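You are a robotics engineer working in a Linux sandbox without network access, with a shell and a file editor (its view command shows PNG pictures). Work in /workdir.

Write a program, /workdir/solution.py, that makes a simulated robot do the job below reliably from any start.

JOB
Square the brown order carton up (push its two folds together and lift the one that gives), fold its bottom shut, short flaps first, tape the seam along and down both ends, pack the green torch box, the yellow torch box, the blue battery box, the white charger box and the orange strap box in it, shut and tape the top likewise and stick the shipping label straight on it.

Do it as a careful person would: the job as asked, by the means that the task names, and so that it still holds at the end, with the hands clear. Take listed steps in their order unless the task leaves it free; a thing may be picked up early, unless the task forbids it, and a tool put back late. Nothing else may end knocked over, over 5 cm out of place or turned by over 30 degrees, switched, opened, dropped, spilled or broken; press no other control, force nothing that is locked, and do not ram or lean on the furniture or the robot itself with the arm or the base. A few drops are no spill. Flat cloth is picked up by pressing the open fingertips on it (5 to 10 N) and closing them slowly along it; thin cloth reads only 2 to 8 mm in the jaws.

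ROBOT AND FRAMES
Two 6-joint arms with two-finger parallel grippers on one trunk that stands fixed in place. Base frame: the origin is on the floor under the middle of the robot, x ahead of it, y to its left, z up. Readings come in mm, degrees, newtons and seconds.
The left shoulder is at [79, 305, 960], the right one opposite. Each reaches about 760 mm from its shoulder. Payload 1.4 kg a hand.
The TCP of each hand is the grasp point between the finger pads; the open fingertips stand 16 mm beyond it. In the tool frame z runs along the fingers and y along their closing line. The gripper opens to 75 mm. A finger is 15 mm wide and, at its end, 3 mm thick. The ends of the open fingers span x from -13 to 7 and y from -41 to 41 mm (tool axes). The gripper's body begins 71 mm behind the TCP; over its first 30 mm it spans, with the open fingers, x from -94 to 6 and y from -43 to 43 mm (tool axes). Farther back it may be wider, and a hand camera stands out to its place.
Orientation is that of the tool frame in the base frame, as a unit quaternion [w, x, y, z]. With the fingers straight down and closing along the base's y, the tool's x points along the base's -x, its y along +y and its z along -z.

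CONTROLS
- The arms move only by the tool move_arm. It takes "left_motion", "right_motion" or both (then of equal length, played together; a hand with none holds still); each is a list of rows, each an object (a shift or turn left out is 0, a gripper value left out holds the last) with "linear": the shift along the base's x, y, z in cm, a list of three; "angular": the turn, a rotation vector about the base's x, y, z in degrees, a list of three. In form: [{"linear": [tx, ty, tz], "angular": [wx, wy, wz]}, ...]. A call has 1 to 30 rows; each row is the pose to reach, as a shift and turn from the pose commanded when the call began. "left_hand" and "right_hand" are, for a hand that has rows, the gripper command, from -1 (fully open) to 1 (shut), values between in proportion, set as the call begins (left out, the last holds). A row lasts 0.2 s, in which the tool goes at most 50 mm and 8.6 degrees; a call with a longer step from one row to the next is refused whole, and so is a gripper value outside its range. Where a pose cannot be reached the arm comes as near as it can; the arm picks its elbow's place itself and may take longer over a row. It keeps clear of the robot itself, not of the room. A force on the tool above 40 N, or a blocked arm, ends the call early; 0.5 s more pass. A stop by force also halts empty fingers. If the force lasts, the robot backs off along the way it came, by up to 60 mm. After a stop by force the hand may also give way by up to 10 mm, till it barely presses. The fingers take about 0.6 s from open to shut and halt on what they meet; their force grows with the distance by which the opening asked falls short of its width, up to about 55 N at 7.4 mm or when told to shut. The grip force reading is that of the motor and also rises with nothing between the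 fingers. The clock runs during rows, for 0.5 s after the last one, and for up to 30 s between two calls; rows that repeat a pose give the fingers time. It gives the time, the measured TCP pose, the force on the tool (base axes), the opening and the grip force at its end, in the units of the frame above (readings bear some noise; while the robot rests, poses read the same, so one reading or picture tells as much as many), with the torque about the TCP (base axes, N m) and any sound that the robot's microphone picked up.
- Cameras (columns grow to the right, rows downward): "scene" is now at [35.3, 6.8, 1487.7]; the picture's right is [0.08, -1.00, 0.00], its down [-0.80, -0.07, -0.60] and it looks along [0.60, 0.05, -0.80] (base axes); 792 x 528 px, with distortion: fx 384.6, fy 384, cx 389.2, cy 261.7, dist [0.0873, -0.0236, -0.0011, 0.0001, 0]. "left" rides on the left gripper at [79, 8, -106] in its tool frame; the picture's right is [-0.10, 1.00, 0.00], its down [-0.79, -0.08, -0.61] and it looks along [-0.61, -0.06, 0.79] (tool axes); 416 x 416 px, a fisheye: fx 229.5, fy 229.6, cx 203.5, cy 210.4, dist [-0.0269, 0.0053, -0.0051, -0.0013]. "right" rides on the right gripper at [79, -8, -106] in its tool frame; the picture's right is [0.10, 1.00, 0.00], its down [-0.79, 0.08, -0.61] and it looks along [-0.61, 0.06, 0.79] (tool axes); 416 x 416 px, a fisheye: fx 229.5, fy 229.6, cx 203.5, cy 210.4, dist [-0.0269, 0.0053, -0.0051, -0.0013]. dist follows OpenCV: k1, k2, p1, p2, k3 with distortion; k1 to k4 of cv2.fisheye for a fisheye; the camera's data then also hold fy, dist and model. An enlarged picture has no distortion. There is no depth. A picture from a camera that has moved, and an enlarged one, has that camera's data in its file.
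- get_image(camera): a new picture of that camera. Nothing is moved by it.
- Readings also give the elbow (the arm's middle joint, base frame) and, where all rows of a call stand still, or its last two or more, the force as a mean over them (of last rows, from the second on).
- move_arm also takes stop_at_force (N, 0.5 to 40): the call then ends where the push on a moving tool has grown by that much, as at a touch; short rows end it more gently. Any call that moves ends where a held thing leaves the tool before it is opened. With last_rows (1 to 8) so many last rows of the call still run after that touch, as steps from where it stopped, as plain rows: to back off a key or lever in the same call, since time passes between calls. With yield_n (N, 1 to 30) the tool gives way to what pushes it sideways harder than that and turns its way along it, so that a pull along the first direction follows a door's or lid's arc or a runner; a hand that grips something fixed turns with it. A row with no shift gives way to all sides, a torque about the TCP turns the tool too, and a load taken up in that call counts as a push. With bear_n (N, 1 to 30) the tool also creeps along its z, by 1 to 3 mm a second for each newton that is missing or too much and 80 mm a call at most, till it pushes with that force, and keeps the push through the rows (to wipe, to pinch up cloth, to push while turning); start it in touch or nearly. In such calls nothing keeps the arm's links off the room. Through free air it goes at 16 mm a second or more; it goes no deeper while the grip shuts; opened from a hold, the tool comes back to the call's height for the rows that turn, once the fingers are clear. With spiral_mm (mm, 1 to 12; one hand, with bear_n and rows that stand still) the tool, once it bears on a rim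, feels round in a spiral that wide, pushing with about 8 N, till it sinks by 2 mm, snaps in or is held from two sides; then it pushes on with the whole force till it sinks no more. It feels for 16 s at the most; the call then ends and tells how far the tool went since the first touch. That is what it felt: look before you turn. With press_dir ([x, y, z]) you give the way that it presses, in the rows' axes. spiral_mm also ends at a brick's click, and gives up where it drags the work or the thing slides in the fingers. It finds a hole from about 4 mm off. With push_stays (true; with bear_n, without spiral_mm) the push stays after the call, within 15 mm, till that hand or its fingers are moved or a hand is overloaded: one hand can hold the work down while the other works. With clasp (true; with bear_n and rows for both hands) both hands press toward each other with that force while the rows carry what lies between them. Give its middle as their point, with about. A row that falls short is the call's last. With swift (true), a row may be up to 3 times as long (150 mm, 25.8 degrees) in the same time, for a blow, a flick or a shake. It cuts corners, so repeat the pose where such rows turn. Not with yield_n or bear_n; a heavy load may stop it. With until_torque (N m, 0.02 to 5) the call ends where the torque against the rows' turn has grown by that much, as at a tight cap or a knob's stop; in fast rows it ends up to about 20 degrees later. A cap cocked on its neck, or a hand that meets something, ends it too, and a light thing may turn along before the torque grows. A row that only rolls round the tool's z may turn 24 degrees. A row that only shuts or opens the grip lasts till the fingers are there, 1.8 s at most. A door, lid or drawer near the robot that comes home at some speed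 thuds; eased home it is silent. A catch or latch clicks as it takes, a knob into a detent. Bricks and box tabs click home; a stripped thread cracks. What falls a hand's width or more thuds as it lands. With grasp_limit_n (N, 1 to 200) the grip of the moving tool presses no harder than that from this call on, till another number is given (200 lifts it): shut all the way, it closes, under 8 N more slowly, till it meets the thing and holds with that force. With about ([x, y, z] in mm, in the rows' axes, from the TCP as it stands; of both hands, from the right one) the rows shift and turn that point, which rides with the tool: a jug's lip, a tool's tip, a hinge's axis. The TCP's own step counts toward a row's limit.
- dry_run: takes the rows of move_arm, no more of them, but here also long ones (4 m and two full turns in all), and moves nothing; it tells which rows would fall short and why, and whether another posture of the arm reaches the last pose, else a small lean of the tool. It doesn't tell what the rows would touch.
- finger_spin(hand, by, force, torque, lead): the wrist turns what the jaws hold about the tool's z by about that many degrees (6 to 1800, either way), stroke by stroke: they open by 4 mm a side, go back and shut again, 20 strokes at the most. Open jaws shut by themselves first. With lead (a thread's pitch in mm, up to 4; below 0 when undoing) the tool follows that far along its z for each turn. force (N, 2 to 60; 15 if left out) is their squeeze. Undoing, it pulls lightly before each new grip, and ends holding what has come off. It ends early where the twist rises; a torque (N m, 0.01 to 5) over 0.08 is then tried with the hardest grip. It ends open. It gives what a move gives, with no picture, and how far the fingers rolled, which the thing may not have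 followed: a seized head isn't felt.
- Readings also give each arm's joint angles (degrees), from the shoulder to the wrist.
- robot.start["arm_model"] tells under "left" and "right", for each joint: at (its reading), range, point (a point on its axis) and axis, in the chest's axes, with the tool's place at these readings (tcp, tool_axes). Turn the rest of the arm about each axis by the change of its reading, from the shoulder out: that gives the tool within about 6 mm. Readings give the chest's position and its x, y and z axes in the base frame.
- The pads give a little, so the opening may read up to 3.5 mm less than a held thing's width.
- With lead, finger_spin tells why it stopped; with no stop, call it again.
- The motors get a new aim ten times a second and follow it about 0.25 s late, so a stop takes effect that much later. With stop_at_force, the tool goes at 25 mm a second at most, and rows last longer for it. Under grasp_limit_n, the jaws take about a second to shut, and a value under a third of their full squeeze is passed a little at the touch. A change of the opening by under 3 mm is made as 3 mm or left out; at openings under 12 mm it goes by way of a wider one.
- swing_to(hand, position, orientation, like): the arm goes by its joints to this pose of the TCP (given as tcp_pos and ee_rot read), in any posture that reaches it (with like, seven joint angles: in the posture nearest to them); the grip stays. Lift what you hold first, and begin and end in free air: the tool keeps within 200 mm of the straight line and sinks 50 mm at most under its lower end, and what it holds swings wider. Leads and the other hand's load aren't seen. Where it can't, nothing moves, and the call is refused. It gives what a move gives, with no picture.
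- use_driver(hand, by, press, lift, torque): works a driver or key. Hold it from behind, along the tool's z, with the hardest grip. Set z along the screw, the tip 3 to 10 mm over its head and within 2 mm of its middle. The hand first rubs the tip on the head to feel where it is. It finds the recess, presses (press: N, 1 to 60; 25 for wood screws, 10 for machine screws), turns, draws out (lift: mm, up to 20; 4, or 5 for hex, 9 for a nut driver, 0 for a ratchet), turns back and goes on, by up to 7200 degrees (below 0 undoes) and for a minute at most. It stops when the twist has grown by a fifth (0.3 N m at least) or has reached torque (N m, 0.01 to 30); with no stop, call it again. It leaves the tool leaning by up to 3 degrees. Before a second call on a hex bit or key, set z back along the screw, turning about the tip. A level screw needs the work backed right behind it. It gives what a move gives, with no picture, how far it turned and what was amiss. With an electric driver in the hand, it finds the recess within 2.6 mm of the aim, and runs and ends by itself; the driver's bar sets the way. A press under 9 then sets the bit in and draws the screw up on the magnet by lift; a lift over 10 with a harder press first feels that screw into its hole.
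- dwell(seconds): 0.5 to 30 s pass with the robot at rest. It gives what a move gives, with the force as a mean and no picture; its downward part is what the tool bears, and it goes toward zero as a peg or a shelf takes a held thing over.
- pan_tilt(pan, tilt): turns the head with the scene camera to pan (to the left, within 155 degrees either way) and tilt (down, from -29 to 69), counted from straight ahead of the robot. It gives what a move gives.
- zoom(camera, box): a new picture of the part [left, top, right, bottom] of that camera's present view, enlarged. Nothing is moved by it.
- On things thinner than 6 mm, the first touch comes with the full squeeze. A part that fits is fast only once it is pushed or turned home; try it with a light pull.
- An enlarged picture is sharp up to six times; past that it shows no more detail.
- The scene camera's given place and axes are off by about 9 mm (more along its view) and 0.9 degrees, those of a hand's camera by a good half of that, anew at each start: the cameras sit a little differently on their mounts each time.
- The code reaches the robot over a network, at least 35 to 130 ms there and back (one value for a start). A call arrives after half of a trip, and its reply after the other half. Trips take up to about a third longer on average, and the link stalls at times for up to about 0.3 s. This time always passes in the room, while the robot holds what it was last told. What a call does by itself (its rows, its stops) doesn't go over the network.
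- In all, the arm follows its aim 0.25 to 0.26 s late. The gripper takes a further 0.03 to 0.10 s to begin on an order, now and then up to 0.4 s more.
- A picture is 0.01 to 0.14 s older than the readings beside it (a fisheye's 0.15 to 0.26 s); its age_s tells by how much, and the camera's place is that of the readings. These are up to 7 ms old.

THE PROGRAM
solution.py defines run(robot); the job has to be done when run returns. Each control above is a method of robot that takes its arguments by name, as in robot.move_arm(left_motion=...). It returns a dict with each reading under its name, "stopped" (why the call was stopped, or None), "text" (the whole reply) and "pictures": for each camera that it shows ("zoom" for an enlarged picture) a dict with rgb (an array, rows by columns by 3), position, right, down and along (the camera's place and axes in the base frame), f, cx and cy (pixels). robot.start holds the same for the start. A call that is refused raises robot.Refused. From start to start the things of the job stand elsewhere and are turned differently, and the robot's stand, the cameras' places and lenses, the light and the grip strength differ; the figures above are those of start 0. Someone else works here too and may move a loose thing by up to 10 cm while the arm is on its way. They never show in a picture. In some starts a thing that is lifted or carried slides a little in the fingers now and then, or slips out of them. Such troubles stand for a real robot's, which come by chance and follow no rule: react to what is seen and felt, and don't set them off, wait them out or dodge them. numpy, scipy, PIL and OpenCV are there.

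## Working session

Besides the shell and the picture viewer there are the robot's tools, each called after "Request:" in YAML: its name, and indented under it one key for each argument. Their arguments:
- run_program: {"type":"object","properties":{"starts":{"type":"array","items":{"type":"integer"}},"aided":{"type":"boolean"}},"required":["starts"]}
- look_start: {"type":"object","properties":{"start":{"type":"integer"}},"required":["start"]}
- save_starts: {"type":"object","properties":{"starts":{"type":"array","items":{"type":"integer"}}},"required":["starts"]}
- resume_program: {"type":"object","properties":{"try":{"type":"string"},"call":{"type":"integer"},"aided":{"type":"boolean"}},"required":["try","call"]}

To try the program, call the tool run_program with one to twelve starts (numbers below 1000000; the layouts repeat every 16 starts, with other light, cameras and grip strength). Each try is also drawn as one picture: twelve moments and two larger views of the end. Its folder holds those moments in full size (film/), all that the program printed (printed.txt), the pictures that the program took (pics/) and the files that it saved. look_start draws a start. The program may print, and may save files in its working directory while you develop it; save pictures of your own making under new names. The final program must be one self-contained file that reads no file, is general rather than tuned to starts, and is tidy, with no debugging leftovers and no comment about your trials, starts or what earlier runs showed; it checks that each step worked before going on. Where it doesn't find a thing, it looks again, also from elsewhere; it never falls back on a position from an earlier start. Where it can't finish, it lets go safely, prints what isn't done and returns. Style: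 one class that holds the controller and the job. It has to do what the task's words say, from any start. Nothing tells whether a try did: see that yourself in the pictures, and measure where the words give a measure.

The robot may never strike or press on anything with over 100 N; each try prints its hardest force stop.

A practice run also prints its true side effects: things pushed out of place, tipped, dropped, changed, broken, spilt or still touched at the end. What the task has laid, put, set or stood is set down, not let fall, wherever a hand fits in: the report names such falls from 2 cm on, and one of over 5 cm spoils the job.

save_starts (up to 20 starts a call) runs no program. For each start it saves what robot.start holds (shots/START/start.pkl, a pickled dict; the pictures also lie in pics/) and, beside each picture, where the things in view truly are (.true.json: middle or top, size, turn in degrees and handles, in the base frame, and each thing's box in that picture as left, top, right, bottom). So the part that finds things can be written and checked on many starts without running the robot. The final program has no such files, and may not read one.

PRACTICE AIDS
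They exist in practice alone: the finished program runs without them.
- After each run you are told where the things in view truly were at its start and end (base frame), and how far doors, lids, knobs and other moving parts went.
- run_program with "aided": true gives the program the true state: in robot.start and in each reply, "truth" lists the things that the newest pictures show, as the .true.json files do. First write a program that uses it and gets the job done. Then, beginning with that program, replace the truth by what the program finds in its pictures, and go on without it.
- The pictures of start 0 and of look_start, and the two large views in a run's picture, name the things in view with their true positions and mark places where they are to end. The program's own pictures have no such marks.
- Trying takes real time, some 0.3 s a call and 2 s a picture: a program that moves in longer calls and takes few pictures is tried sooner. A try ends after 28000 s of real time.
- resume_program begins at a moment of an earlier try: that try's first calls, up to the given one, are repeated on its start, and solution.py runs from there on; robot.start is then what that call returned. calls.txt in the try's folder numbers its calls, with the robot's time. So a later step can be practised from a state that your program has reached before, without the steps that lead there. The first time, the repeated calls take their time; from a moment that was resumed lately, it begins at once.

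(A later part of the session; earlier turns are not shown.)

View /workdir/tmp/s.png

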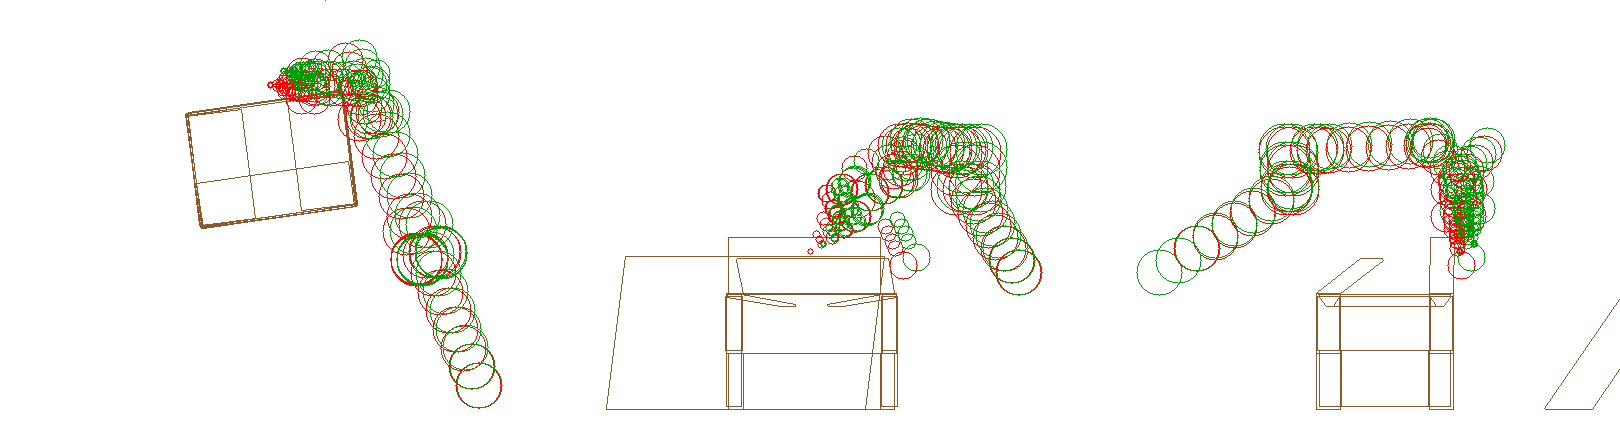

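```bash
cd /workdir; wc -l src/*.py; cat src/a_base.py
```

```text
   608 src/a_base.py
   232 src/b_motion.py
   247 src/c_sight.py
   178 src/d_carton.py
   157 src/d_flaps.py
   251 src/e_tape.py
   194 src/f_pack.py
    95 src/g_label.py
    54 src/z_end.py
  2016 total
"""Sets up, packs, tapes and labels an order carton with two arms.

Lengths are in mm, angles in degrees and forces in N. Poses are 4 x 4 matrices in the base frame.
A solid is a (pose, half sizes) pair; beads are rows of (x, y, z, radius).
"""
import contextlib
import itertools
import re

import cv2
import numpy as np
from scipy.optimize import least_squares, minimize
from scipy.spatial.transform import Rotation

X, Y, Z = np.eye(3)
TABLE = 740.0
BOARD_TOP = TABLE + 8.0

# The arms
HANDS = ('left', 'right')
SIDE = {'left': 1.0, 'right': -1.0}
OTHER = {'left': 'right', 'right': 'left'}
LEFT_SHOULDER = np.array([60.0, 300.0, 960.0])
JOINT_LOW = np.array([-148.0, -88.0, 2.0, -88.0, 2.0, -118.0])
JOINT_HIGH = np.array([173.0, 118.0, 175.0, 88.0, 178.0, 118.0])
JOINT_STIFFNESS = np.array([80.0, 80.0, 80.0, 10.0, 10.0, 10.0])  # N m per radian
PARKED = np.array([-75.0, 0.0, 88.0, 80.0, 90.0, -20.0])
ALOFT = np.array([-25.0, -10.0, 55.0, 60.0, 90.0, 0.0])
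WRIST_TO_TCP = np.array([44.0, 0.0, 166.3])
FULL_OPENING = 75.0
LOAD_SAG = {'left': 10.0, 'right': 38.0}  # how far a box, and the tape gun, hang below their commanded places
LONGEST_LAG = 100.0  # an arm that stays much farther behind its command counts as blocked

# The carton, between its creases
LENGTH, WIDTH, DEPTH, FLAP, CARD = 250.0, 180.0, 96.5, 90.0, 3.5
OPEN, SHUT = (0.0,) * 4, (90.0,) * 4  # angles of the near, far, left and right flap
SPLAYED, HALF_SHUT = (-2.0, -2.0, 0.0, 0.0), (55.0, 55.0, 85.0, 85.0)
ASTRIDE_SEAM = 60.0  # the jaws' opening with a finger on each long flap

GOODS = {'green': (172.0, 56.0, 56.0), 'yellow': (172.0, 56.0, 56.0), 'blue': (72.0, 40.0, 22.0),
         'white': (70.0, 40.0, 34.0), 'orange': (66.0, 36.0, 24.0)}
TORCHES, SMALL_GOODS = ('green', 'yellow'), ('blue', 'white', 'orange')
BOX_SQUEEZE = 14.0  # a full squeeze would crush a box

# The label, and its profiles from the pinched end on: distance from its middle and height
LABEL_SIZE = (114.0, 76.0)
LABEL_HEIGHT = BOARD_TOP + 75.0
PINCH_DEPTH = 14.0
FLAT = ((-57, 0), (57, 0))
LANDED = ((-57, 9), (-35, 3), (-5, 0), (57, 0))
LANDING = ((-56, 29), (-22, 15), (18, 4), (55, 0))
HANGING = ((-55, 67), (-22, 49), (8, 24), (32, -2))

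# The tape gun, in a frame at its middle with x toward the roller and z up as it lies
GUN_HEIGHT = BOARD_TOP + 29.0
GUN_WEIGHT = 4.5
GUN_CENTROID = np.array([12.0, 0.0, 0.0])
ROLLER = np.array([141.5, -50.5, 0.0])
AT_WALL = LENGTH / 2 + CARD + 12.0  # how far the roller's axis is from the carton's middle on an end wall
TAIL = 64.0  # how far the roller goes down an end wall
HIGH_SLANT, LOW_SLANT = 14.0, 7.0  # grips for the carton standing on its flaps, and on its bottom

OUTLINE_GAIN = 8.0  # a drawn outline is a little fat: as if the flat carton were this much nearer

# Ranges of hue, saturation and brightness relative to the table top
COLOURS = {
    'brown': ((-9, 20), (0.29, 1.8), (-3, 3)),
    'red': ((-40, -8), (0.6, 9), (-3, 3)),
    'green': ((85, 150), (0.3, 9), (-3, 3)),
    'yellow': ((16, 45), (0.55, 9), (-3, 3)),
    'orange': ((-6, 16), (0.65, 9), (-3, 3)),
    'tape': ((-4, 20), (0.85, 9), (-3, 3)),
    'blue': ((165, 215), (0.24, 0.6), (-0.7, 3)),
    'deep blue': ((165, 215), (0.5, 9), (-3, 3)),
    'white': ((-999, 999), (-1, 0.27), (0.15, 3)),
    'dark': ((-999, 999), (-1, 0.4), (-9, -0.55)),
    'slate': ((140, 220), (0.06, 0.24), (-0.95, -0.05)),
}


# ---------------------------------------------------------------- geometry

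def vec(*values):
    return np.array(values, float)


def unit(v):
    return np.asarray(v, float) / np.linalg.norm(v)


def rot(axis, degrees):
    """Rotation about an axis; an array of angles gives a stack of matrices."""
    skew = np.cross(np.eye(3), unit(axis))
    angle = np.radians(np.asarray(degrees, float))[..., None, None]
    return np.eye(3) + np.sin(angle) * skew + (1 - np.cos(angle)) * (skew @ skew)


def to_rotvec(R):
    return np.degrees(Rotation.from_matrix(R).as_rotvec())


def from_rotvec(v):
    return Rotation.from_rotvec(np.radians(v)).as_matrix()


def frame(z, x):
    """Rotation with the given z axis whose x axis is nearest to x."""
    z = unit(z)
    x = unit(x - z * np.dot(x, z))
    return np.column_stack([x, np.cross(z, x), z])


def pose(p=(0, 0, 0), R=np.eye(3)):
    p = np.asarray(p, float)
    T = np.zeros(np.broadcast_shapes(p.shape[:-1], R.shape[:-2]) + (4, 4))
    T[..., :3, :3], T[..., :3, 3], T[..., 3, 3] = R, p, 1
    return T


def level(x, y, yaw, z=TABLE):
    return pose((x, y, z), rot(Z, yaw))


def heading(T):
    return np.degrees(np.arctan2(T[1, 0], T[0, 0]))


def wrap(angle, period=360):
    return (angle + period / 2) % period - period / 2


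def inverse(T):
    return pose(-T[:3, :3].T @ T[:3, 3], T[:3, :3].T)


def apply(T, points):
    return np.asarray(points, float) @ T[:3, :3].T + T[:3, 3]


def shifted(T, shift):
    return pose(T[..., :3, 3] + shift, T[..., :3, :3])


def blend(A, B, share):
    turn = from_rotvec(share * to_rotvec(B[:3, :3] @ A[:3, :3].T))
    return pose(A[:3, 3] + share * (B[:3, 3] - A[:3, 3]), turn @ A[:3, :3])


def rows_between(A, B, step, turn):
    """How many rows of the given length it takes from one pose to another."""
    return max(np.linalg.norm(A[:3, 3] - B[:3, 3]) / step, np.linalg.norm(to_rotvec(B[:3, :3] @ A[:3, :3].T)) / turn)


def solid(T, centre, size):
    return T @ pose(centre), np.asarray(size, float) / 2


def corners(solids):
    signs = np.array(list(itertools.product((-1, 1), repeat=3)))
    return [apply(T, signs * half) for T, half in solids]


def strung(*capsules):
    """Beads along capsules, each given as (one end, other end, radius)."""
    rows = []
    for a, b, radius in capsules:
        count = int(np.ceil(np.linalg.norm(np.subtract(b, a)) / max(radius, 12))) + 1
        rows.append(np.linspace((*a, radius), (*b, radius), count))
    return np.vstack(rows)


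def placed(T, beads):
    centres = beads[:, :3] @ np.swapaxes(T[..., :3, :3], -1, -2) + T[..., None, :3, 3]
    return np.concatenate([centres, np.broadcast_to(beads[:, 3:], centres.shape[:-1] + (1,))], -1)


def gap_to_solids(beads, solids, floor=TABLE):
    """Least distance from each set of beads to the table and the solids."""
    gaps = beads[..., 2] - floor
    for T, half in solids:
        beyond = np.abs((beads[..., :3] - T[:3, 3]) @ T[:3, :3]) - half
        outside = np.maximum(beyond, 0)
        gaps = np.minimum(gaps, np.sqrt(np.einsum('...i,...i', outside, outside)) + np.minimum(beyond.max(-1), 0))
    return (gaps - beads[..., 3]).min(-1)


def gap_to_beads(beads, others):
    a, b = beads[..., :3], others[:, :3]
    squares = (a * a).sum(-1)[..., None] + (b * b).sum(-1) - 2 * a @ b.T
    return ((np.sqrt(np.maximum(squares, 0)) - others[:, 3]).min(-1) - beads[..., 3]).min(-1)


# ---------------------------------------------------------------- the arms

DOWN = frame(-Z, -X)
LINK_BEADS = (strung(((0, 0, 0), (0, 0, 264), 38)),
              strung(((0, -16, 0), (-60, -16, 0), 42), ((0, 16, 0), (-60, 16, 0), 42), ((-60, -14, 50), (-60, 14, 50), 40),
                     ((-60, 0, 70), (-60, 0, 245), 38), ((-60, -15, 245), (-60, 15, 245), 36)),
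              strung(((0, 0, 0), (0, 0, 74), 30), ((-65, 0, 74), (0, 0, 74), 30)))
UPPER_BEADS = len(LINK_BEADS[0]) + 8  # upper arm and elbow: these stay clear of the bench
TRUNK = [solid(pose(), (-110, 0, 900), (280, 400, 1400)), solid(pose(), (0, 0, 435), (330, 560, 870))]


def links(hand, q):
    """Frames of the upper arm, forearm, wrist link and tool for joint angles (or a stack of them)."""
    sign = -SIDE[hand]
    q = np.moveaxis(np.asarray(q, float), -1, 0)
    upper = pose((60, -300 * sign, 960), rot(Z, sign * q[0])) @ pose((20, 0, 0), rot(Y, q[1]))
    fore = upper @ pose((0, 0, 264), rot(Y, q[2]))
    wrist = fore @ pose((-60, 0, 245), rot(Y, q[3]))
    tool = wrist @ pose((0, 0, 74), rot(X, sign * (q[4] - 90)) @ rot(Z, sign * q[5])) @ pose(WRIST_TO_TCP)
    return upper, fore, wrist, tool


def forward(hand, q):
    return links(hand, q)[3]


def solve(hand, T):
    """Joint angles for a tool pose (or a stack), and their margin from the limits: negative where out of reach."""
    sign = -SIDE[hand]
    T = np.asarray(T)
    R = T[..., :3, :3]
    wrist = T[..., :3, 3] - R @ WRIST_TO_TCP - (60, -300 * sign, 960)
    yaw = np.arctan2(wrist[..., 1], wrist[..., 0])
    M = rot(Z, -np.degrees(yaw)) @ R
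    lean = -np.arcsin(np.clip(M[..., 1, 2], -1, 1))
    pitch = (np.arctan2(M[..., 0, 2], M[..., 2, 2]) + 1.2) % (2 * np.pi) - 1.2
    roll = np.arctan2(M[..., 1, 0], M[..., 1, 1])
    radius = np.hypot(wrist[..., 0], wrist[..., 1])
    out, up = radius - 20 - 74 * np.sin(pitch), wrist[..., 2] - 74 * np.cos(pitch)
    upper, fore, span = 264.0, np.hypot(60, 245), np.hypot(out, up)
    bend = np.arccos(np.clip((span ** 2 - upper ** 2 - fore ** 2) / (2 * upper * fore), -1, 1))
    shoulder = np.arctan2(out, up) - np.arctan2(fore * np.sin(bend), upper + fore * np.cos(bend))
    elbow = bend + np.arctan2(60, 245)
    q = np.degrees(np.stack([sign * yaw, shoulder, elbow, pitch - shoulder - elbow, np.pi / 2 + sign * lean, sign * roll], -1))
    margin = np.minimum(q - JOINT_LOW, JOINT_HIGH - q).min(-1)
    return q, np.minimum(np.minimum(margin, 0.7 * (upper + fore - span)), 0.5 * (radius - 30))


def jacobian(hand, q, point):
    """Joint torques (N m) per newton pushed at a point."""
    upper, fore, wrist, tool = links(hand, q)
    sign, hub = -SIDE[hand], apply(wrist, (0, 0, 74))
    axes = [sign * Z, upper[:3, 1], upper[:3, 1], upper[:3, 1], sign * wrist[:3, 0], sign * tool[:3, 2]]
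    pivots = [vec(60, -300 * sign, 960), upper[:3, 3], fore[:3, 3], wrist[:3, 3], hub, hub]
    return np.cross(axes, point - np.array(pivots)) / 1000


def loaded(hand, T, *pushes):
    """The pose to command so that the soft arm rests at T while it exerts each (force, point)."""
    q, margin = solve(hand, T)
    if margin < -5:
        return T
    torques = sum(jacobian(hand, q, point) @ force for force, point in pushes)
    return forward(hand, q + np.degrees(torques / JOINT_STIFFNESS))


def within_reach(hand, T, axis):
    """The pose, turned about an axis through the TCP by as little as brings it within reach."""
    poses = pose(T[:3, 3], rot(axis, np.arange(0, 40, 2)) @ T[:3, :3])
    return poses[np.minimum(solve(hand, poses)[1], 6).argmax()]


def reachable(hand, T):
    """The pose itself or, beyond a joint's limit, the least lean of it that keeps the fingertips in place."""
    def miss(q):
        P = forward(hand, q)
        return np.concatenate([apply(P, (0, 0, 12)) - apply(T, (0, 0, 12)), 0.5 * to_rotvec(P[:3, :3] @ T[:3, :3].T)])

    q, margin = solve(hand, T)
    if margin >= 0:
        return T
    low = np.maximum(JOINT_LOW, (-180, -180, 20, -180, 0, -180))
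    nearest = least_squares(miss, q.clip(low + 1, JOINT_HIGH - 1), bounds=(low + 0.1, JOINT_HIGH - 0.1))
    if np.linalg.norm(nearest.fun) > 10:
        raise RuntimeError(f'the {hand} arm does not reach that far')
    return forward(hand, nearest.x)


def hand_beads(hand, opening):
    camera = (85, 8 * SIDE[hand], -118)
    parts = [((-44, 0, -170), (-44, 0, -95), 31), ((-20, -20, -80), (-20, 20, -80), 27), ((-68, -20, -80), (-68, 20, -80), 27),
             ((-90, 0, -112), (-90, 0, -112), 22), (camera, camera, 24), ((15, 0, -118), (55, 0, -118), 14)]
    for side in (1, -1):
        for back, z, out, radius in ((-72, -55, 10, 15), (-38, -33, 6, 12), (-20, -12, 3, 8), (0, 9, 1, 6)):
            y = side * (opening / 2 + out)
            parts.append(((back, y, z), (7 - radius, y, z), radius))
    return strung(*parts)


def at_tip(tip, R, x=-3.0, y=0.0):
    """Tool pose that has the given point of its fingertips at tip."""
    return pose(tip - R @ vec(x, y, 16), R)


# ---------------------------------------------------------------- the things

def carton_solids(body, shear, upper, lower):
    """Walls and flaps. body is at the middle of the walls, with z along the tube and y along its length."""
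    across, along = WIDTH / 2 * np.sin(np.radians(shear)), WIDTH / 2 * np.cos(np.radians(shear))
    walls = ((level(-across, along, 180, 0), LENGTH, DEPTH), (level(across, -along, 0, 0), LENGTH, DEPTH),
             (level(0, LENGTH / 2, shear, 0), WIDTH, DEPTH - 8), (level(0, -LENGTH / 2, shear + 180, 0), WIDTH, DEPTH - 8))
    solids = []
    for (wall, span, depth), up, down in zip(walls, upper, lower):
        wall = body @ wall @ pose((CARD / 2, 0, 0))
        solids.append(solid(wall, (0, 0, 0), (CARD, span + CARD, depth)))
        for end, angle in ((1, up), (-1, down)):
            hinge = wall @ pose((0, 0, end * depth / 2), rot(Y, -end * angle))
            solids.append(solid(hinge, (0, 0, end * FLAP / 2), (CARD, span - 3, FLAP)))
    return solids


def on_flap(angle, reach, off=5.0):
    """How far inward and upward of its crease a point lies that is just off a flap's outer face."""
    sin, cos = np.sin(np.radians(angle)), np.cos(np.radians(angle))
    return reach * sin - off * cos, reach * cos + off * sin


def into_flap(angle, inward):
    return inward * np.cos(np.radians(angle)) - Z * np.sin(np.radians(angle))


def over_end(hand, tip, pitch, slew, roll=0.0, across=0.0):
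    """A hand that points in over its end of the carton; tip lies `across` from its jaws' middle, toward the far side."""
    side = SIDE[hand]
    return at_tip(tip, rot(Z, side * slew) @ rot(X, side * pitch) @ rot(Y, roll) @ frame(-side * Y, -Z), 5, side * across)


def gun_on_seam(y, z, lean, slew, tilt):
    """The gun with its roller at (y, z), leaning ahead along the seam."""
    R = rot(Z, slew) @ rot(Y, tilt) @ rot(X, -lean) @ frame(-X, -Z)
    return pose(vec(0, y, z) - R @ ROLLER, R)


def handle_grip(slant=None):
    """The tool's pose in the gun's frame: the plain grip, or the reversed one for taping with the fingers at a slant."""
    return pose((-52, -17, -6), rot(Y, -15) @ DOWN if slant is None else rot(Y, slant) @ frame(-Z, X))


def gun_solids(G):
    return [solid(G, (35, 8.5, 0), (108, 62, 58)), solid(G, (35, 8.5, 0), (62, 108, 58)),
            solid(G, (-87, -17, 0), (134, 26, 30)), solid(G, (115, -38, 0), (80, 50, 56))]


def disc(x, y, radius, *heights):
    angles = np.radians(np.arange(0, 360, 15))
    return np.array([(x + radius * np.cos(angle), y + radius * np.sin(angle), z) for z in heights for angle in angles])


def gun_red_parts(G):
    return [apply(G, disc(35, 8.5, 36, 27))] + corners([solid(G, (-87, -17, 0), (130, 21, 26))])


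def gun_layers(G, from_behind):
    """What is red or tape on the gun; that with its side plate, which mirrors the tape; what is red; and the bare roller."""
    roll, red = apply(G, disc(35, 8.5, 53, -23, 26)), gun_red_parts(G)
    strip = apply(G, np.vstack([disc(*ROLLER[:2], 12, -23), disc(*ROLLER[:2], 12, 24)[9:20], [(72, 46, -23), (72, 46, 24)]]))
    plate = apply(G, [(141, -52, -27), (-25, -29, -27), (-25, 20, -27), (70, 20, -27)])
    if from_behind:
        return [[roll, *red], [roll, plate, *red], red, [apply(G, disc(*ROLLER[:2], 10, -24, 25))]]
    return [[roll, strip, *red], [roll, strip, plate, *red], red, [apply(G, disc(*ROLLER[:2], 11, 25))]]


GUN_BEADS = strung(((-140, -17, 0), (-20, -17, 0), 17), ((35, 8.5, 0), (35, 8.5, 0), 56), ((70, -30, 0), (118, -40, 0), 30),
                   ((141.5, -50.5, -15), (141.5, -50.5, 15), 13))


def box_grip(size, offset=0.0, lean=0.0, tilt=0.0):
    """The tool's pose in the frame of a box that it holds by its sides, offset from the box's middle."""
    length, _, height = size
    top = pose((-offset, 0, height / 2), rot(X, tilt))
    return top @ at_tip(-Z * (28 if length > 100 else 11), rot(Y, lean) @ frame(-Z, X))


def box_beads(size):
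    length, width, height = size
    radius = 0.6 * height
    x, y = length / 2 - 0.7 * radius, max(0, width / 2 - 0.8 * radius)
    return strung(((-x, -y, 0), (x, -y, 0), radius), ((-x, y, 0), (x, y, 0), radius))


def box_layers(T, size, eye):
    """A printed box as seen from eye: the coloured part of its top, its dark bands, the coloured parts of its sides."""
    length, width, height = size
    eye = apply(inverse(T), eye)
    x, y, _ = np.sign(eye) * size / 2
    bands, sides = [solid(T, (0, -0.375 * width, height / 2), (length, width / 4, 0))], []
    if abs(eye[0]) > length / 2:
        sides.append(solid(T, (x, 0, 0), (0, width, height)))
    if abs(eye[1]) > width / 2:
        sides.append(solid(T, (0, y, height / 8), (length, 0, 0.75 * height)))
        bands.append(solid(T, (0, y, -0.375 * height), (length, 0, height / 4)))
    return [corners([solid(T, (0, width / 8, height / 2), (length, 0.75 * width, 0))]), corners(bands), corners(sides)]


def label_parts(L, profile):
    edges = [apply(L, [(x, side * LABEL_SIZE[1] / 2, z) for side in (1, -1)]) for x, z in profile]
    return [np.vstack(pair) for pair in zip(edges, edges[1:])]


def sign_solid(foot):
    """The instruction card, which leans back from its foot."""
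    return solid(foot @ pose(R=rot(Y, 35)), (0, 0, 150), (2, 424, 300))


# ---------------------------------------------------------------- pictures

def project(view, points):
    d = np.asarray(points, float) - view['position']
    x, y, z = d @ view['right'], d @ view['down'], d @ view['along']
    k = view.get('dist')
    if view.get('model') == 'fisheye':
        r = np.hypot(x, y) + 1e-9
        t = np.arctan2(r, z)
        scale = t * np.polyval([*k[::-1], 1], t * t) / r
        x, y = x * scale, y * scale
    else:
        x, y = x / np.maximum(z, 1), y / np.maximum(z, 1)
        if k is not None:
            r2 = np.minimum(x * x + y * y, 2.5)
            scale = 1 + r2 * (k[0] + r2 * (k[1] + r2 * k[4]))
            x, y = x * scale + 2 * k[2] * x * y + k[3] * (r2 + 2 * x * x), y * scale + k[2] * (r2 + 2 * y * y) + 2 * k[3] * x * y
    return np.stack([view['cx'] + view['f'] * x, view['cy'] + view.get('fy', view['f']) * y], -1)


def on_plane(view, pixels, height):
    """Where the rays through pixels meet a level plane."""
    axes = np.array([view['right'], view['down'], view['along']])
    focus = vec(view['f'], view.get('fy', view['f']))
    slopes = (np.asarray(pixels, float) - (view['cx'], view['cy'])) / focus
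    for _ in range(12):
        rays = np.concatenate([slopes, np.ones(slopes.shape[:-1] + (1,))], -1) @ axes
        slopes = slopes + (pixels - project(view, view['position'] + 100 * rays)) / focus
    return view['position'] + rays * ((height - view['position'][2]) / rays[..., 2])[..., None]


def remounted(view, error):
    """A view corrected by its camera's mounting error: a shift and a rotation vector in its own axes."""
    axes = np.column_stack([view['right'], view['down'], view['along']])
    right, down, along = (axes @ from_rotvec(error[3:])).T
    return dict(view, position=view['position'] + axes @ error[:3], right=right, down=down, along=along)


def halved(view):
    small = cv2.resize(view['rgb'], None, fx=0.5, fy=0.5, interpolation=cv2.INTER_AREA)
    return dict(view, rgb=small, f=view['f'] / 2, cx=view['cx'] / 2 - 0.25, cy=view['cy'] / 2 - 0.25)


def table_grid(step):
    xs, ys = np.meshgrid(np.arange(1000, 200, -step), np.arange(750, -650, -step), indexing='ij')
    return np.stack([xs, ys, np.full(xs.shape, TABLE + 6)], -1)


def sampled(view, image, points):
    """An image's values at points in the room, and which of the points are in view."""
    pixels = project(view, points).astype(np.float32)
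    rays = points - view['position']
    seen = (rays @ view['along'] > 0.5 * np.linalg.norm(rays, axis=-1)) & (pixels > 12).all(-1)
    seen &= (pixels < np.array(image.shape[1::-1]) - 12).all(-1)
    return cv2.remap(image, pixels[..., 0], pixels[..., 1], cv2.INTER_CUBIC, borderMode=cv2.BORDER_REPLICATE), seen


def mounting_error(views):
    """The head camera's mounting error that makes its views of the table agree with one another."""
    step, error = 1.5, np.zeros(6)
    grid, spread = table_grid(step), vec(6, 6, 9, 0.6, 0.6, 0.6)
    tracking = dict(winSize=(19, 19), maxLevel=2)

    def flattened(view):
        image, seen = sampled(view, cv2.cvtColor(view['rgb'], cv2.COLOR_RGB2GRAY).astype(np.float32), grid)
        image = np.log(cv2.GaussianBlur(image, (0, 0), 1.2).clip(0) + 10)
        image = np.clip(128 + 250 * (image - cv2.GaussianBlur(image, (0, 0), 10)), 0, 255).astype(np.uint8)
        return image, cv2.erode(seen.astype(np.uint8), np.ones((21, 21)))

    def residuals(error, matches):
        gaps = [on_plane(remounted(views[i], error), a, TABLE + 6) - on_plane(remounted(views[j], error), b, TABLE + 6)
                for i, j, a, b in matches]
        return np.concatenate([0.5 * error / spread] + [gap[:, :2].ravel() for gap in gaps])

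    for _ in range(2):
        now = [remounted(view, error) for view in views]
        flats, matches = [flattened(view) for view in now], []
        for i, j in itertools.combinations(range(len(views)), 2):
            here = cv2.goodFeaturesToTrack(flats[i][0], 400, 0.02, 8, mask=flats[i][1] & flats[j][1])
            if here is None:
                continue
            there, found, _ = cv2.calcOpticalFlowPyrLK(flats[i][0], flats[j][0], here, None, **tracking)
            back, found_back, _ = cv2.calcOpticalFlowPyrLK(flats[j][0], flats[i][0], there, None, **tracking)
            good = (found & found_back)[:, 0].astype(bool) & (np.linalg.norm(back - here, axis=-1)[:, 0] < 0.4)
            a, b = (grid[0, 0] - step * np.pad(cells[good, 0, ::-1], ((0, 0), (0, 1))) for cells in (here, there))
            matches.append((i, j, project(now[i], a), project(now[j], b)))
        for scale in (2, 0.5):
            error = least_squares(residuals, error, loss='cauchy', f_scale=scale, x_scale=spread, args=(matches,)).x
    return error


def chroma(view):
    """Per pixel: red against blue, green against both, and brightness, all logarithmic."""
    red, green, blue = np.moveaxis(np.log(view['rgb'].astype(np.float32) + 4), -1, 0)
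    return cv2.GaussianBlur(np.dstack([red - blue, green - (red + blue) / 2, (red + green + blue) / 3]), (0, 0), 0.6)


def table_tint(view):
    """The commonest greyish chroma on the table plane."""
    values, seen = sampled(view, cv2.blur(chroma(view), (3, 3)), table_grid(8.0)[:-15])
    values = values[seen & (np.abs(values[..., 0]) < 0.35) & (np.abs(values[..., 1]) < 0.12) & (values[..., 2] > 4.3)]
    trials = np.arange(-0.35, 0.35, 0.005)
    near = np.abs(values[:, :1] - trials) < 0.025
    return np.median(values[near[:, near.sum(0).argmax()], :2], 0)


def table_light(values, tint, unhidden):
    """The brightness that the bare table top has near each pixel."""
    bare = (np.linalg.norm(values[..., :2] - tint, axis=-1) < 0.055) & (values[..., 2] > 4.2)
    bare = cv2.erode(bare * unhidden, np.ones((3, 3)))
    usual = np.median(values[bare > 0, 2])
    total, weight = (cv2.GaussianBlur(image, (0, 0), 35) for image in ((values[..., 2] - usual) * bare, bare))
    return usual + total / (weight + 0.003)


def tones(values, tint, light):
    """Hue, saturation and brightness of each pixel, relative to the table top's tint and light."""
    warm, green = np.moveaxis(values[..., :2] - tint, -1, 0)
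    return (np.degrees(np.arctan2(green, warm)) + 90) % 360 - 90, np.hypot(warm, green), values[..., 2] - light


def likeness(view, colour):
    """Per pixel: 1 where it has the colour, -1 where it has another, 0 where that can't be told."""
    _, saturation, light = view['tones']
    score = np.ones_like(light)
    for values, (low, high), soft in zip(view['tones'], COLOURS[colour], (3, min(0.12, abs(COLOURS[colour][1][0]) / 2), 0.1)):
        score = np.minimum(score, np.minimum(values - low, high - values) / soft)
    score = score.clip(-1, 1)
    if colour == 'slate':
        score[(score < 0) & ((saturation > 0.1) | (light < -0.7) | (light > 0.25))] = 0
    elif colour not in ('brown', 'red'):
        score = cv2.morphologyEx(score, cv2.MORPH_CLOSE, np.ones((view['print'],) * 2))
    return score * view['unhidden']


def coloured(colour):
    return lambda view: [likeness(view, colour)]


def in_large_patch(view, mask, area):
    """Per pixel: whether it belongs to a patch of the mask that covers more than an area on the table."""
    _, labels, stats, middles = cv2.connectedComponentsWithStats(mask.astype(np.uint8))
    depths = (on_plane(view, middles, TABLE) - view['position']) @ view['along']
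    return mask & (stats[:, cv2.CC_STAT_AREA] * (depths / view['f']) ** 2 > area)[labels]


def box_scores(view, colour):
    """Scores for the layers of box_layers."""
    score, dark, pale = likeness(view, colour), likeness(view, 'dark'), likeness(view, 'white').clip(0)
    if colour == 'blue':
        score[in_large_patch(view, np.maximum(score, likeness(view, 'deep blue')) > 0, 6000)] = -1
    shaded = -0.3 * dark - 0.4 * pale if colour == 'white' else 0.7 * score.clip(0)
    return [np.maximum(score, 0.5 * (dark.clip(0) + pale - 1.2 * view['unhidden'])), 0.5 * (dark.clip(0) - score.clip(0)), shaded]


def outline(view, parts):
    """The picture's area that convex parts, each given by its points, cover together."""
    cover = np.zeros(view['rgb'].shape[:2], np.uint8)
    for points in parts:
        hull = cv2.convexHull(np.round(16 * project(view, points).clip(-2000, 3000)).astype(np.int32))
        cv2.fillConvexPoly(cover, hull, 255, cv2.LINE_AA, 4)
    return cover


def agreement(view, scores, layers):
    """How well a model fits: 1 if its colour fills its first layer and nothing around it, 0 or less if it doesn't."""
    insides = [outline(view, parts) > 127 for parts in layers]
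    whole = np.any(insides, 0).astype(np.uint8)
    ring = cv2.dilate(whole, np.ones((11, 11))) > cv2.dilate(whole, np.ones((5, 5)))
    values = scores[0][insides[0]]
    return 1.15 * values.sum() / (np.abs(values).sum() + 0.15 * len(values) + 1) - 2 * scores[0][ring].clip(0).sum() / (ring.sum() + 1)


def covered(view, scores, layers):
    return sum(outline(view, parts).ravel() @ score.ravel() for parts, score in zip(layers, scores)) / 255


def in_sight(view, layers):
    """The share of a model's first layer that nothing of the robot hides."""
    cover = outline(view, layers[0])
    return (cover * view['unhidden']).sum() / (cover.sum() + 1)


def fitted(view, scores, model, guess, steps, rounds=2):
    """The parameters near guess at which the layers of model(*parameters) cover the best-scoring pixels."""
    steps, move = np.asarray(steps, float), np.zeros(len(steps))
    for size in (1.0, -0.4)[:rounds]:
        simplex = move + size * np.vstack([np.zeros(len(steps)), np.eye(len(steps))])
        move = minimize(lambda move: 0.5 * move @ move - covered(view, scores, model(*(guess + move * steps))), move,
                        method='Nelder-Mead', options=dict(initial_simplex=simplex, xatol=0.03, fatol=1e9, maxfev=500)).x
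    return guess + move * steps


def patches(view, score, height, size):
    """Middles of the largest patches of a colour over the table, joined across gaps of a given size."""
    joined = cv2.morphologyEx((score > 0.3).astype(np.uint8), cv2.MORPH_CLOSE, np.ones((size, size)))
    _, _, stats, middles = cv2.connectedComponentsWithStats(joined)
    order = 1 + np.argsort(-stats[1:, cv2.CC_STAT_AREA])
    points = on_plane(view, middles[order[stats[order, cv2.CC_STAT_AREA] > 25]], height)
    return points[(points[:, 0] > 120) & (points[:, 0] < 1000) & (np.abs(points[:, 1]) < 800)][:10]
```

```bash
cd /workdir; cat src/b_motion.py
```

```text
class CartonPacker:
    """The controller and the job. A step that goes wrong raises RuntimeError."""

    def __init__(self, robot):
        self.robot = robot
        self.reading = dict(robot.start)
        self.aim = {hand: self.tool(hand) for hand in HANDS}
        self.drift = dict.fromkeys(HANDS, 0.0)  # how far a commanded pose may be from the aim since rows fell short
        self.opening = {hand: FULL_OPENING for hand in HANDS}
        self.load = {hand: None for hand in HANDS}  # beads of what each hand carries, in its tool frame
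        self.sounds = []
        self.random = np.random.default_rng(0)
        self.head = None
        self.mount = np.zeros(6)
        self.tint = None
        self.solids = {'trunk': TRUNK}
        self.poses = {}
        self.gun_grip = None  # the right tool's pose in the gun's frame
        self.roller_error = np.zeros(3)  # how far the held gun's roller is from where the readings put it
        self.holding_flaps = False
        self.box_taken_at = None  # the left tool's pose there
        self.packed = []
        self.middle_lane = None  # between the torch boxes, in the carton's frame
        self.place = None  # the carton's x, y and yaw
        self.lying = True
        self.shear = 2.0  # angle between its walls
        self.upper = self.lower = OPEN  # its flaps that face up (or the robot), and the others

    # ------------------------------------------------------------ moving

    def call(self, control, **arguments):
        try:
            reply = getattr(self.robot, control)(**arguments)
        except self.robot.Refused as refusal:
            raise RuntimeError(f'{control} was refused: {refusal}') from None
        self.reading.update(reply)
        self.sounds += (reply.get('heard') or '').split(', ')
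        return reply

    def tool(self, hand):
        w, x, y, z = self.reading[hand + '_ee_rot']
        return pose(self.reading[hand + '_tcp_pos'], Rotation.from_quat([x, y, z, w]).as_matrix())

    def width(self, hand):
        return self.reading[hand + '_grip_width']

    def lag(self, hand, point=(0, 0, 16)):
        """How far a point of the tool stays behind its commanded place."""
        return apply(self.aim[hand], point) - apply(self.tool(hand), point)

    def play(self, rows, grip=None, **options):
        """Run rows of poses, given by hand, with the grippers set to the given openings."""
        self.opening.update(grip or {})
        for snags in range(8):
            before = self.aim
            trouble, rows = self.send(rows, grip or {}, options)
            if not trouble:
                return
            hand = 'left' if '(left hand)' in trouble else 'right'
            if 'left the tool' not in trouble:
                break
            if self.load[hand] is not None:
                self.load[hand] = None
                break
            # Nothing was meant to be held: the jaws only came free of something that they touched.
            if snags:
                grip = {**(grip or {}), hand: min(self.opening[hand] + 3, FULL_OPENING)}
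                self.opening.update(grip)
            lags = sum(np.linalg.norm(np.array(poses[:30])[:, :3, 3] - self.aim[hand][:3, 3], axis=1) for hand, poses in rows.items())
            rows = self.rows_through({**{hand: [T] for hand, T in before.items()}, **{hand: poses[lags.argmin():] for hand, poses in rows.items()}})
        raise RuntimeError(trouble)

    def send(self, rows, grip, options):
        """Returns what stopped the rows, if anything did, and the rows from that call on."""
        while any(rows.values()):
            arguments = {hand + '_hand': float(1 - 2 * opening / FULL_OPENING) for hand, opening in grip.items()}
            for hand, poses in rows.items():
                A = self.aim[hand]
                arguments[hand + '_motion'] = [
                    {'linear': ((T[:3, 3] - A[:3, 3]) / 10).tolist(), 'angular': to_rotvec(T[:3, :3] @ A[:3, :3].T).tolist()}
                    for T in poses[:30]]
            reply = self.call('move_arm', **arguments, **options)
            shortfalls, done = re.findall(r'(left|right) hand out of reach.*?row (\d+).*?short by ([\d.]+) mm', reply['text']), 30
            for hand, row, distance in shortfalls:
                self.drift[hand] += float(distance) + 1
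                done = min(done, int(row))
            if reply['stopped'] or shortfalls and max(self.drift.values()) > 30:
                self.aim, self.drift = {hand: self.tool(hand) for hand in HANDS}, dict.fromkeys(HANDS, 1.0)
                self.anchor(*HANDS)
                return reply['stopped'] or 'an arm cannot go where it should', rows
            self.aim = {**self.aim, **{hand: poses[:done][-1] for hand, poses in rows.items()}}
            rows = {hand: poses[done:] for hand, poses in rows.items()}
            if not shortfalls:
                self.anchor(*rows)
        return None, rows

    def anchor(self, *hands):
        """Rows are relative, so where the robot's commanded pose has drifted from the aim, this brings it back."""
        for hand in filter(self.drift.get, hands):
            x, y, z, w = Rotation.from_matrix(self.aim[hand][:3, :3]).as_quat().tolist()
            with contextlib.suppress(RuntimeError):
                self.call('swing_to', hand=hand, position=self.aim[hand][:3, 3].tolist(), orientation=[w, x, y, z],
                          like=self.reading[hand + '_joint angles'])
                self.drift[hand] = 0.0

    def rows_through(self, ways, step=35.0, turn=7.0):
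        """Rows that lead straight through each hand's list of poses; step and turn limit a row."""
        rows, at = {hand: [] for hand in ways}, self.aim
        for index in range(max(map(len, ways.values()))):
            to = {hand: reachable(hand, way[min(index, len(way) - 1)]) for hand, way in ways.items()}
            count = max(1, int(np.ceil(max(rows_between(at[hand], to[hand], step, turn) for hand in ways) - 1e-6)))
            for hand in ways:
                rows[hand] += [reachable(hand, blend(at[hand], to[hand], (row + 1) / count)) for row in range(count)]
            at = to
        return rows

    def go(self, left=None, right=None, step=35.0, turn=7.0, rest=1, grip=None):
        """Move through one pose or a list of poses for each hand, then rest for some rows."""
        ways = {hand: way if isinstance(way, list) else [way] for hand, way in zip(HANDS, (left, right)) if way is not None}
        self.play({hand: poses + poses[-1:] * rest for hand, poses in self.rows_through(ways, step, turn).items()}, grip)

    def go_both(self, pairs, **options):
        self.go(*([pair[hand] for pair in pairs] for hand in HANDS), **options)

    def grip(self, hand, opening, rest=4, **options):
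        self.play({hand: [self.aim[hand]] * rest}, {hand: opening}, **options)

    def descend(self, hand, T, above, beyond=0.0):
        """Come down on a pose from `above` it, making up for the arm's sag. Returns how much higher the tool came to rest."""
        self.go(**{hand: shifted(T, above)}, step=20, rest=2)
        sag = self.lag(hand).clip(-15, 15)
        for shift in (above / 2, -beyond * unit(above)):
            self.go(**{hand: shifted(T, sag + shift)}, step=12, rest=2)
            if (self.lag(hand) - sag)[2] < -9:
                break
        return (self.tool(hand) - T)[2, 3]

    def feel_down(self, poses):
        """Lower the hands bit by bit about the given poses until they touch. Returns how much higher each one did."""
        self.go(**{hand: shifted(T, 9 * Z) for hand, T in poses.items()}, step=12, rest=3)
        sag = {hand: self.lag(hand)[2] for hand in poses}
        for height in range(6, -13, -3):
            free = [hand for hand in poses if self.lag(hand)[2] > sag[hand] - 2.5]
            if free:
                self.go(**{hand: shifted(poses[hand], height * Z) for hand in free}, rest=2)
        return {hand: Z * (self.tool(hand) - T)[2, 3] for hand, T in poses.items()}

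    def beads(self, hand, q=None, opening=None, bare=False):
        """An arm with its hand and, unless bare, its load as beads, at joint angles (or a stack of them)."""
        q = solve(hand, self.aim[hand])[0] if q is None else q
        parts = hand_beads(hand, max(self.opening[hand], self.width(hand)) if opening is None else opening)
        if self.load[hand] is not None and not bare:
            parts = np.vstack([parts, self.load[hand]])
        return np.concatenate([placed(T, beads) for T, beads in zip(links(hand, q), (*LINK_BEADS, parts))], -2)

    def obstacles(self, *ignored):
        return [part for name, parts in self.solids.items() if name not in ignored for part in parts]

    def room(self, hand, poses, obstacles, opening=None):
        """Clearance from the obstacles at each pose, cut down where a joint is near its limit."""
        q, margin = solve(hand, poses)
        return np.minimum(gap_to_solids(self.beads(hand, q, opening)[..., UPPER_BEADS:, :], obstacles), 4 * margin - 8)

    def route(self, hand, goal, opening):
        """Joint angles along a smooth way to goal that keeps clear of all that is known and of the other arm."""
        start = solve(hand, self.aim[hand])[0]
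        obstacles, other = self.obstacles(), self.beads(OTHER[hand])
        sag = vec(0, 0, 0 if self.load[hand] is None else LOAD_SAG[hand], 0)
        coarse, fine = (0.5 - 0.5 * np.cos(np.linspace(0, np.pi, count)) for count in (28, 161))

        def way(bends, t):
            t = t[:, None]
            q = start + (goal - start) * t + 3 * t * (1 - t) * ((1 - t) * bends[..., None, :6] + t * bends[..., None, 6:])
            return q.clip(np.minimum(JOINT_LOW + 4, np.minimum(start, goal)), np.maximum(JOINT_HIGH - 4, np.maximum(start, goal)))

        def gaps(q):
            beads = self.beads(hand, q, max(opening, self.width(hand)))
            solved, margin = solve(hand, forward(hand, q))
            unsound = (np.abs(solved - q).max(-1) > 1) | (margin < 0)
            return np.minimum(gap_to_solids(beads[..., UPPER_BEADS:, :] - sag, obstacles), gap_to_beads(beads, other) - 20) - 60 * unsound

        ends = gaps(np.array([start, goal]))
        wanted = np.minimum(40, np.minimum(ends[0] + 120 * coarse, ends[1] + 120 * (1 - coarse)))

        def lacks(bends):
            return np.concatenate([(wanted - gaps(way(bends, coarse))).clip(0), 0.12 * bends], -1)

        def slopes(bends):
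            values = lacks(bends + np.vstack([np.zeros(12), np.eye(12)]))
            return (values[1:] - values[0]).T

        best, best_lack = np.zeros(12), np.inf
        for attempt in range(6):
            trials = 12.0 * attempt * self.random.normal(size=(40 if attempt else 1, 12))
            bends = trials[(lacks(trials) ** 2).sum(1).argmin()]
            bends = least_squares(lambda change: lacks(bends + change), np.zeros(12), lambda change: slopes(bends + change),
                                  x_scale=15, max_nfev=14, ftol=0.01).x + bends
            lack = lacks(bends)[:-12].max()
            if lack < best_lack:
                best, best_lack = bends, lack
            if best_lack < 8 + 3 * attempt:
                break
        if gaps(way(best, fine)).min() < min(ends.min() - 5, 5):
            raise RuntimeError(f'the {hand} arm has no free way')
        return way(best, fine)

    def travel(self, left=None, right=None, grip=None, step=38.0):
        """Take one arm after the other through free air to a pose, or to joint angles."""
        for hand, goal in zip(HANDS, (left, right)):
            if goal is None:
                continue
            if goal.ndim == 2:
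                goal, _ = solve(hand, reachable(hand, goal))
            opening = (grip or {}).get(hand, self.opening[hand])
            poses = forward(hand, self.route(hand, goal, opening))
            done = np.cumsum([0] + [rows_between(A, B, step, step / 5.5) for A, B in zip(poses, poses[1:])])
            if done[-1] > 0.02 or opening != self.opening[hand]:
                rows = list(poses[np.searchsorted(done, np.linspace(0, done[-1], int(done[-1]) + 2)[1:-1])]) + [poses[-1]]
                self.go(**{hand: rows}, step=48, turn=8.4, grip={hand: opening} if grip and hand in grip else None)

    def back_off(self, hand):
        """Stop pushing, and leave what the hand is near by the straight way that gains the most room."""
        T = self.tool(hand)
        directions = (Z, -T[:3, 2], Z - T[:3, 2], Z + SIDE[hand] * Y, Z - X, Z - SIDE[hand] * Y, SIDE[hand] * Y)
        ways = np.array([[shifted(T, distance * unit(direction)) for distance in (0, 10, 25, 45, 70, 100)] for direction in directions])
        rooms = np.minimum(self.room(hand, ways, self.obstacles()), 30)
        best = rooms.sum(1).argmax()
        self.go(**{hand: list(ways[best, :rooms[best].argmax() + 1])}, step=12)

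    def park(self, *hands):
        self.travel(**{hand: PARKED for hand in hands or HANDS})
```

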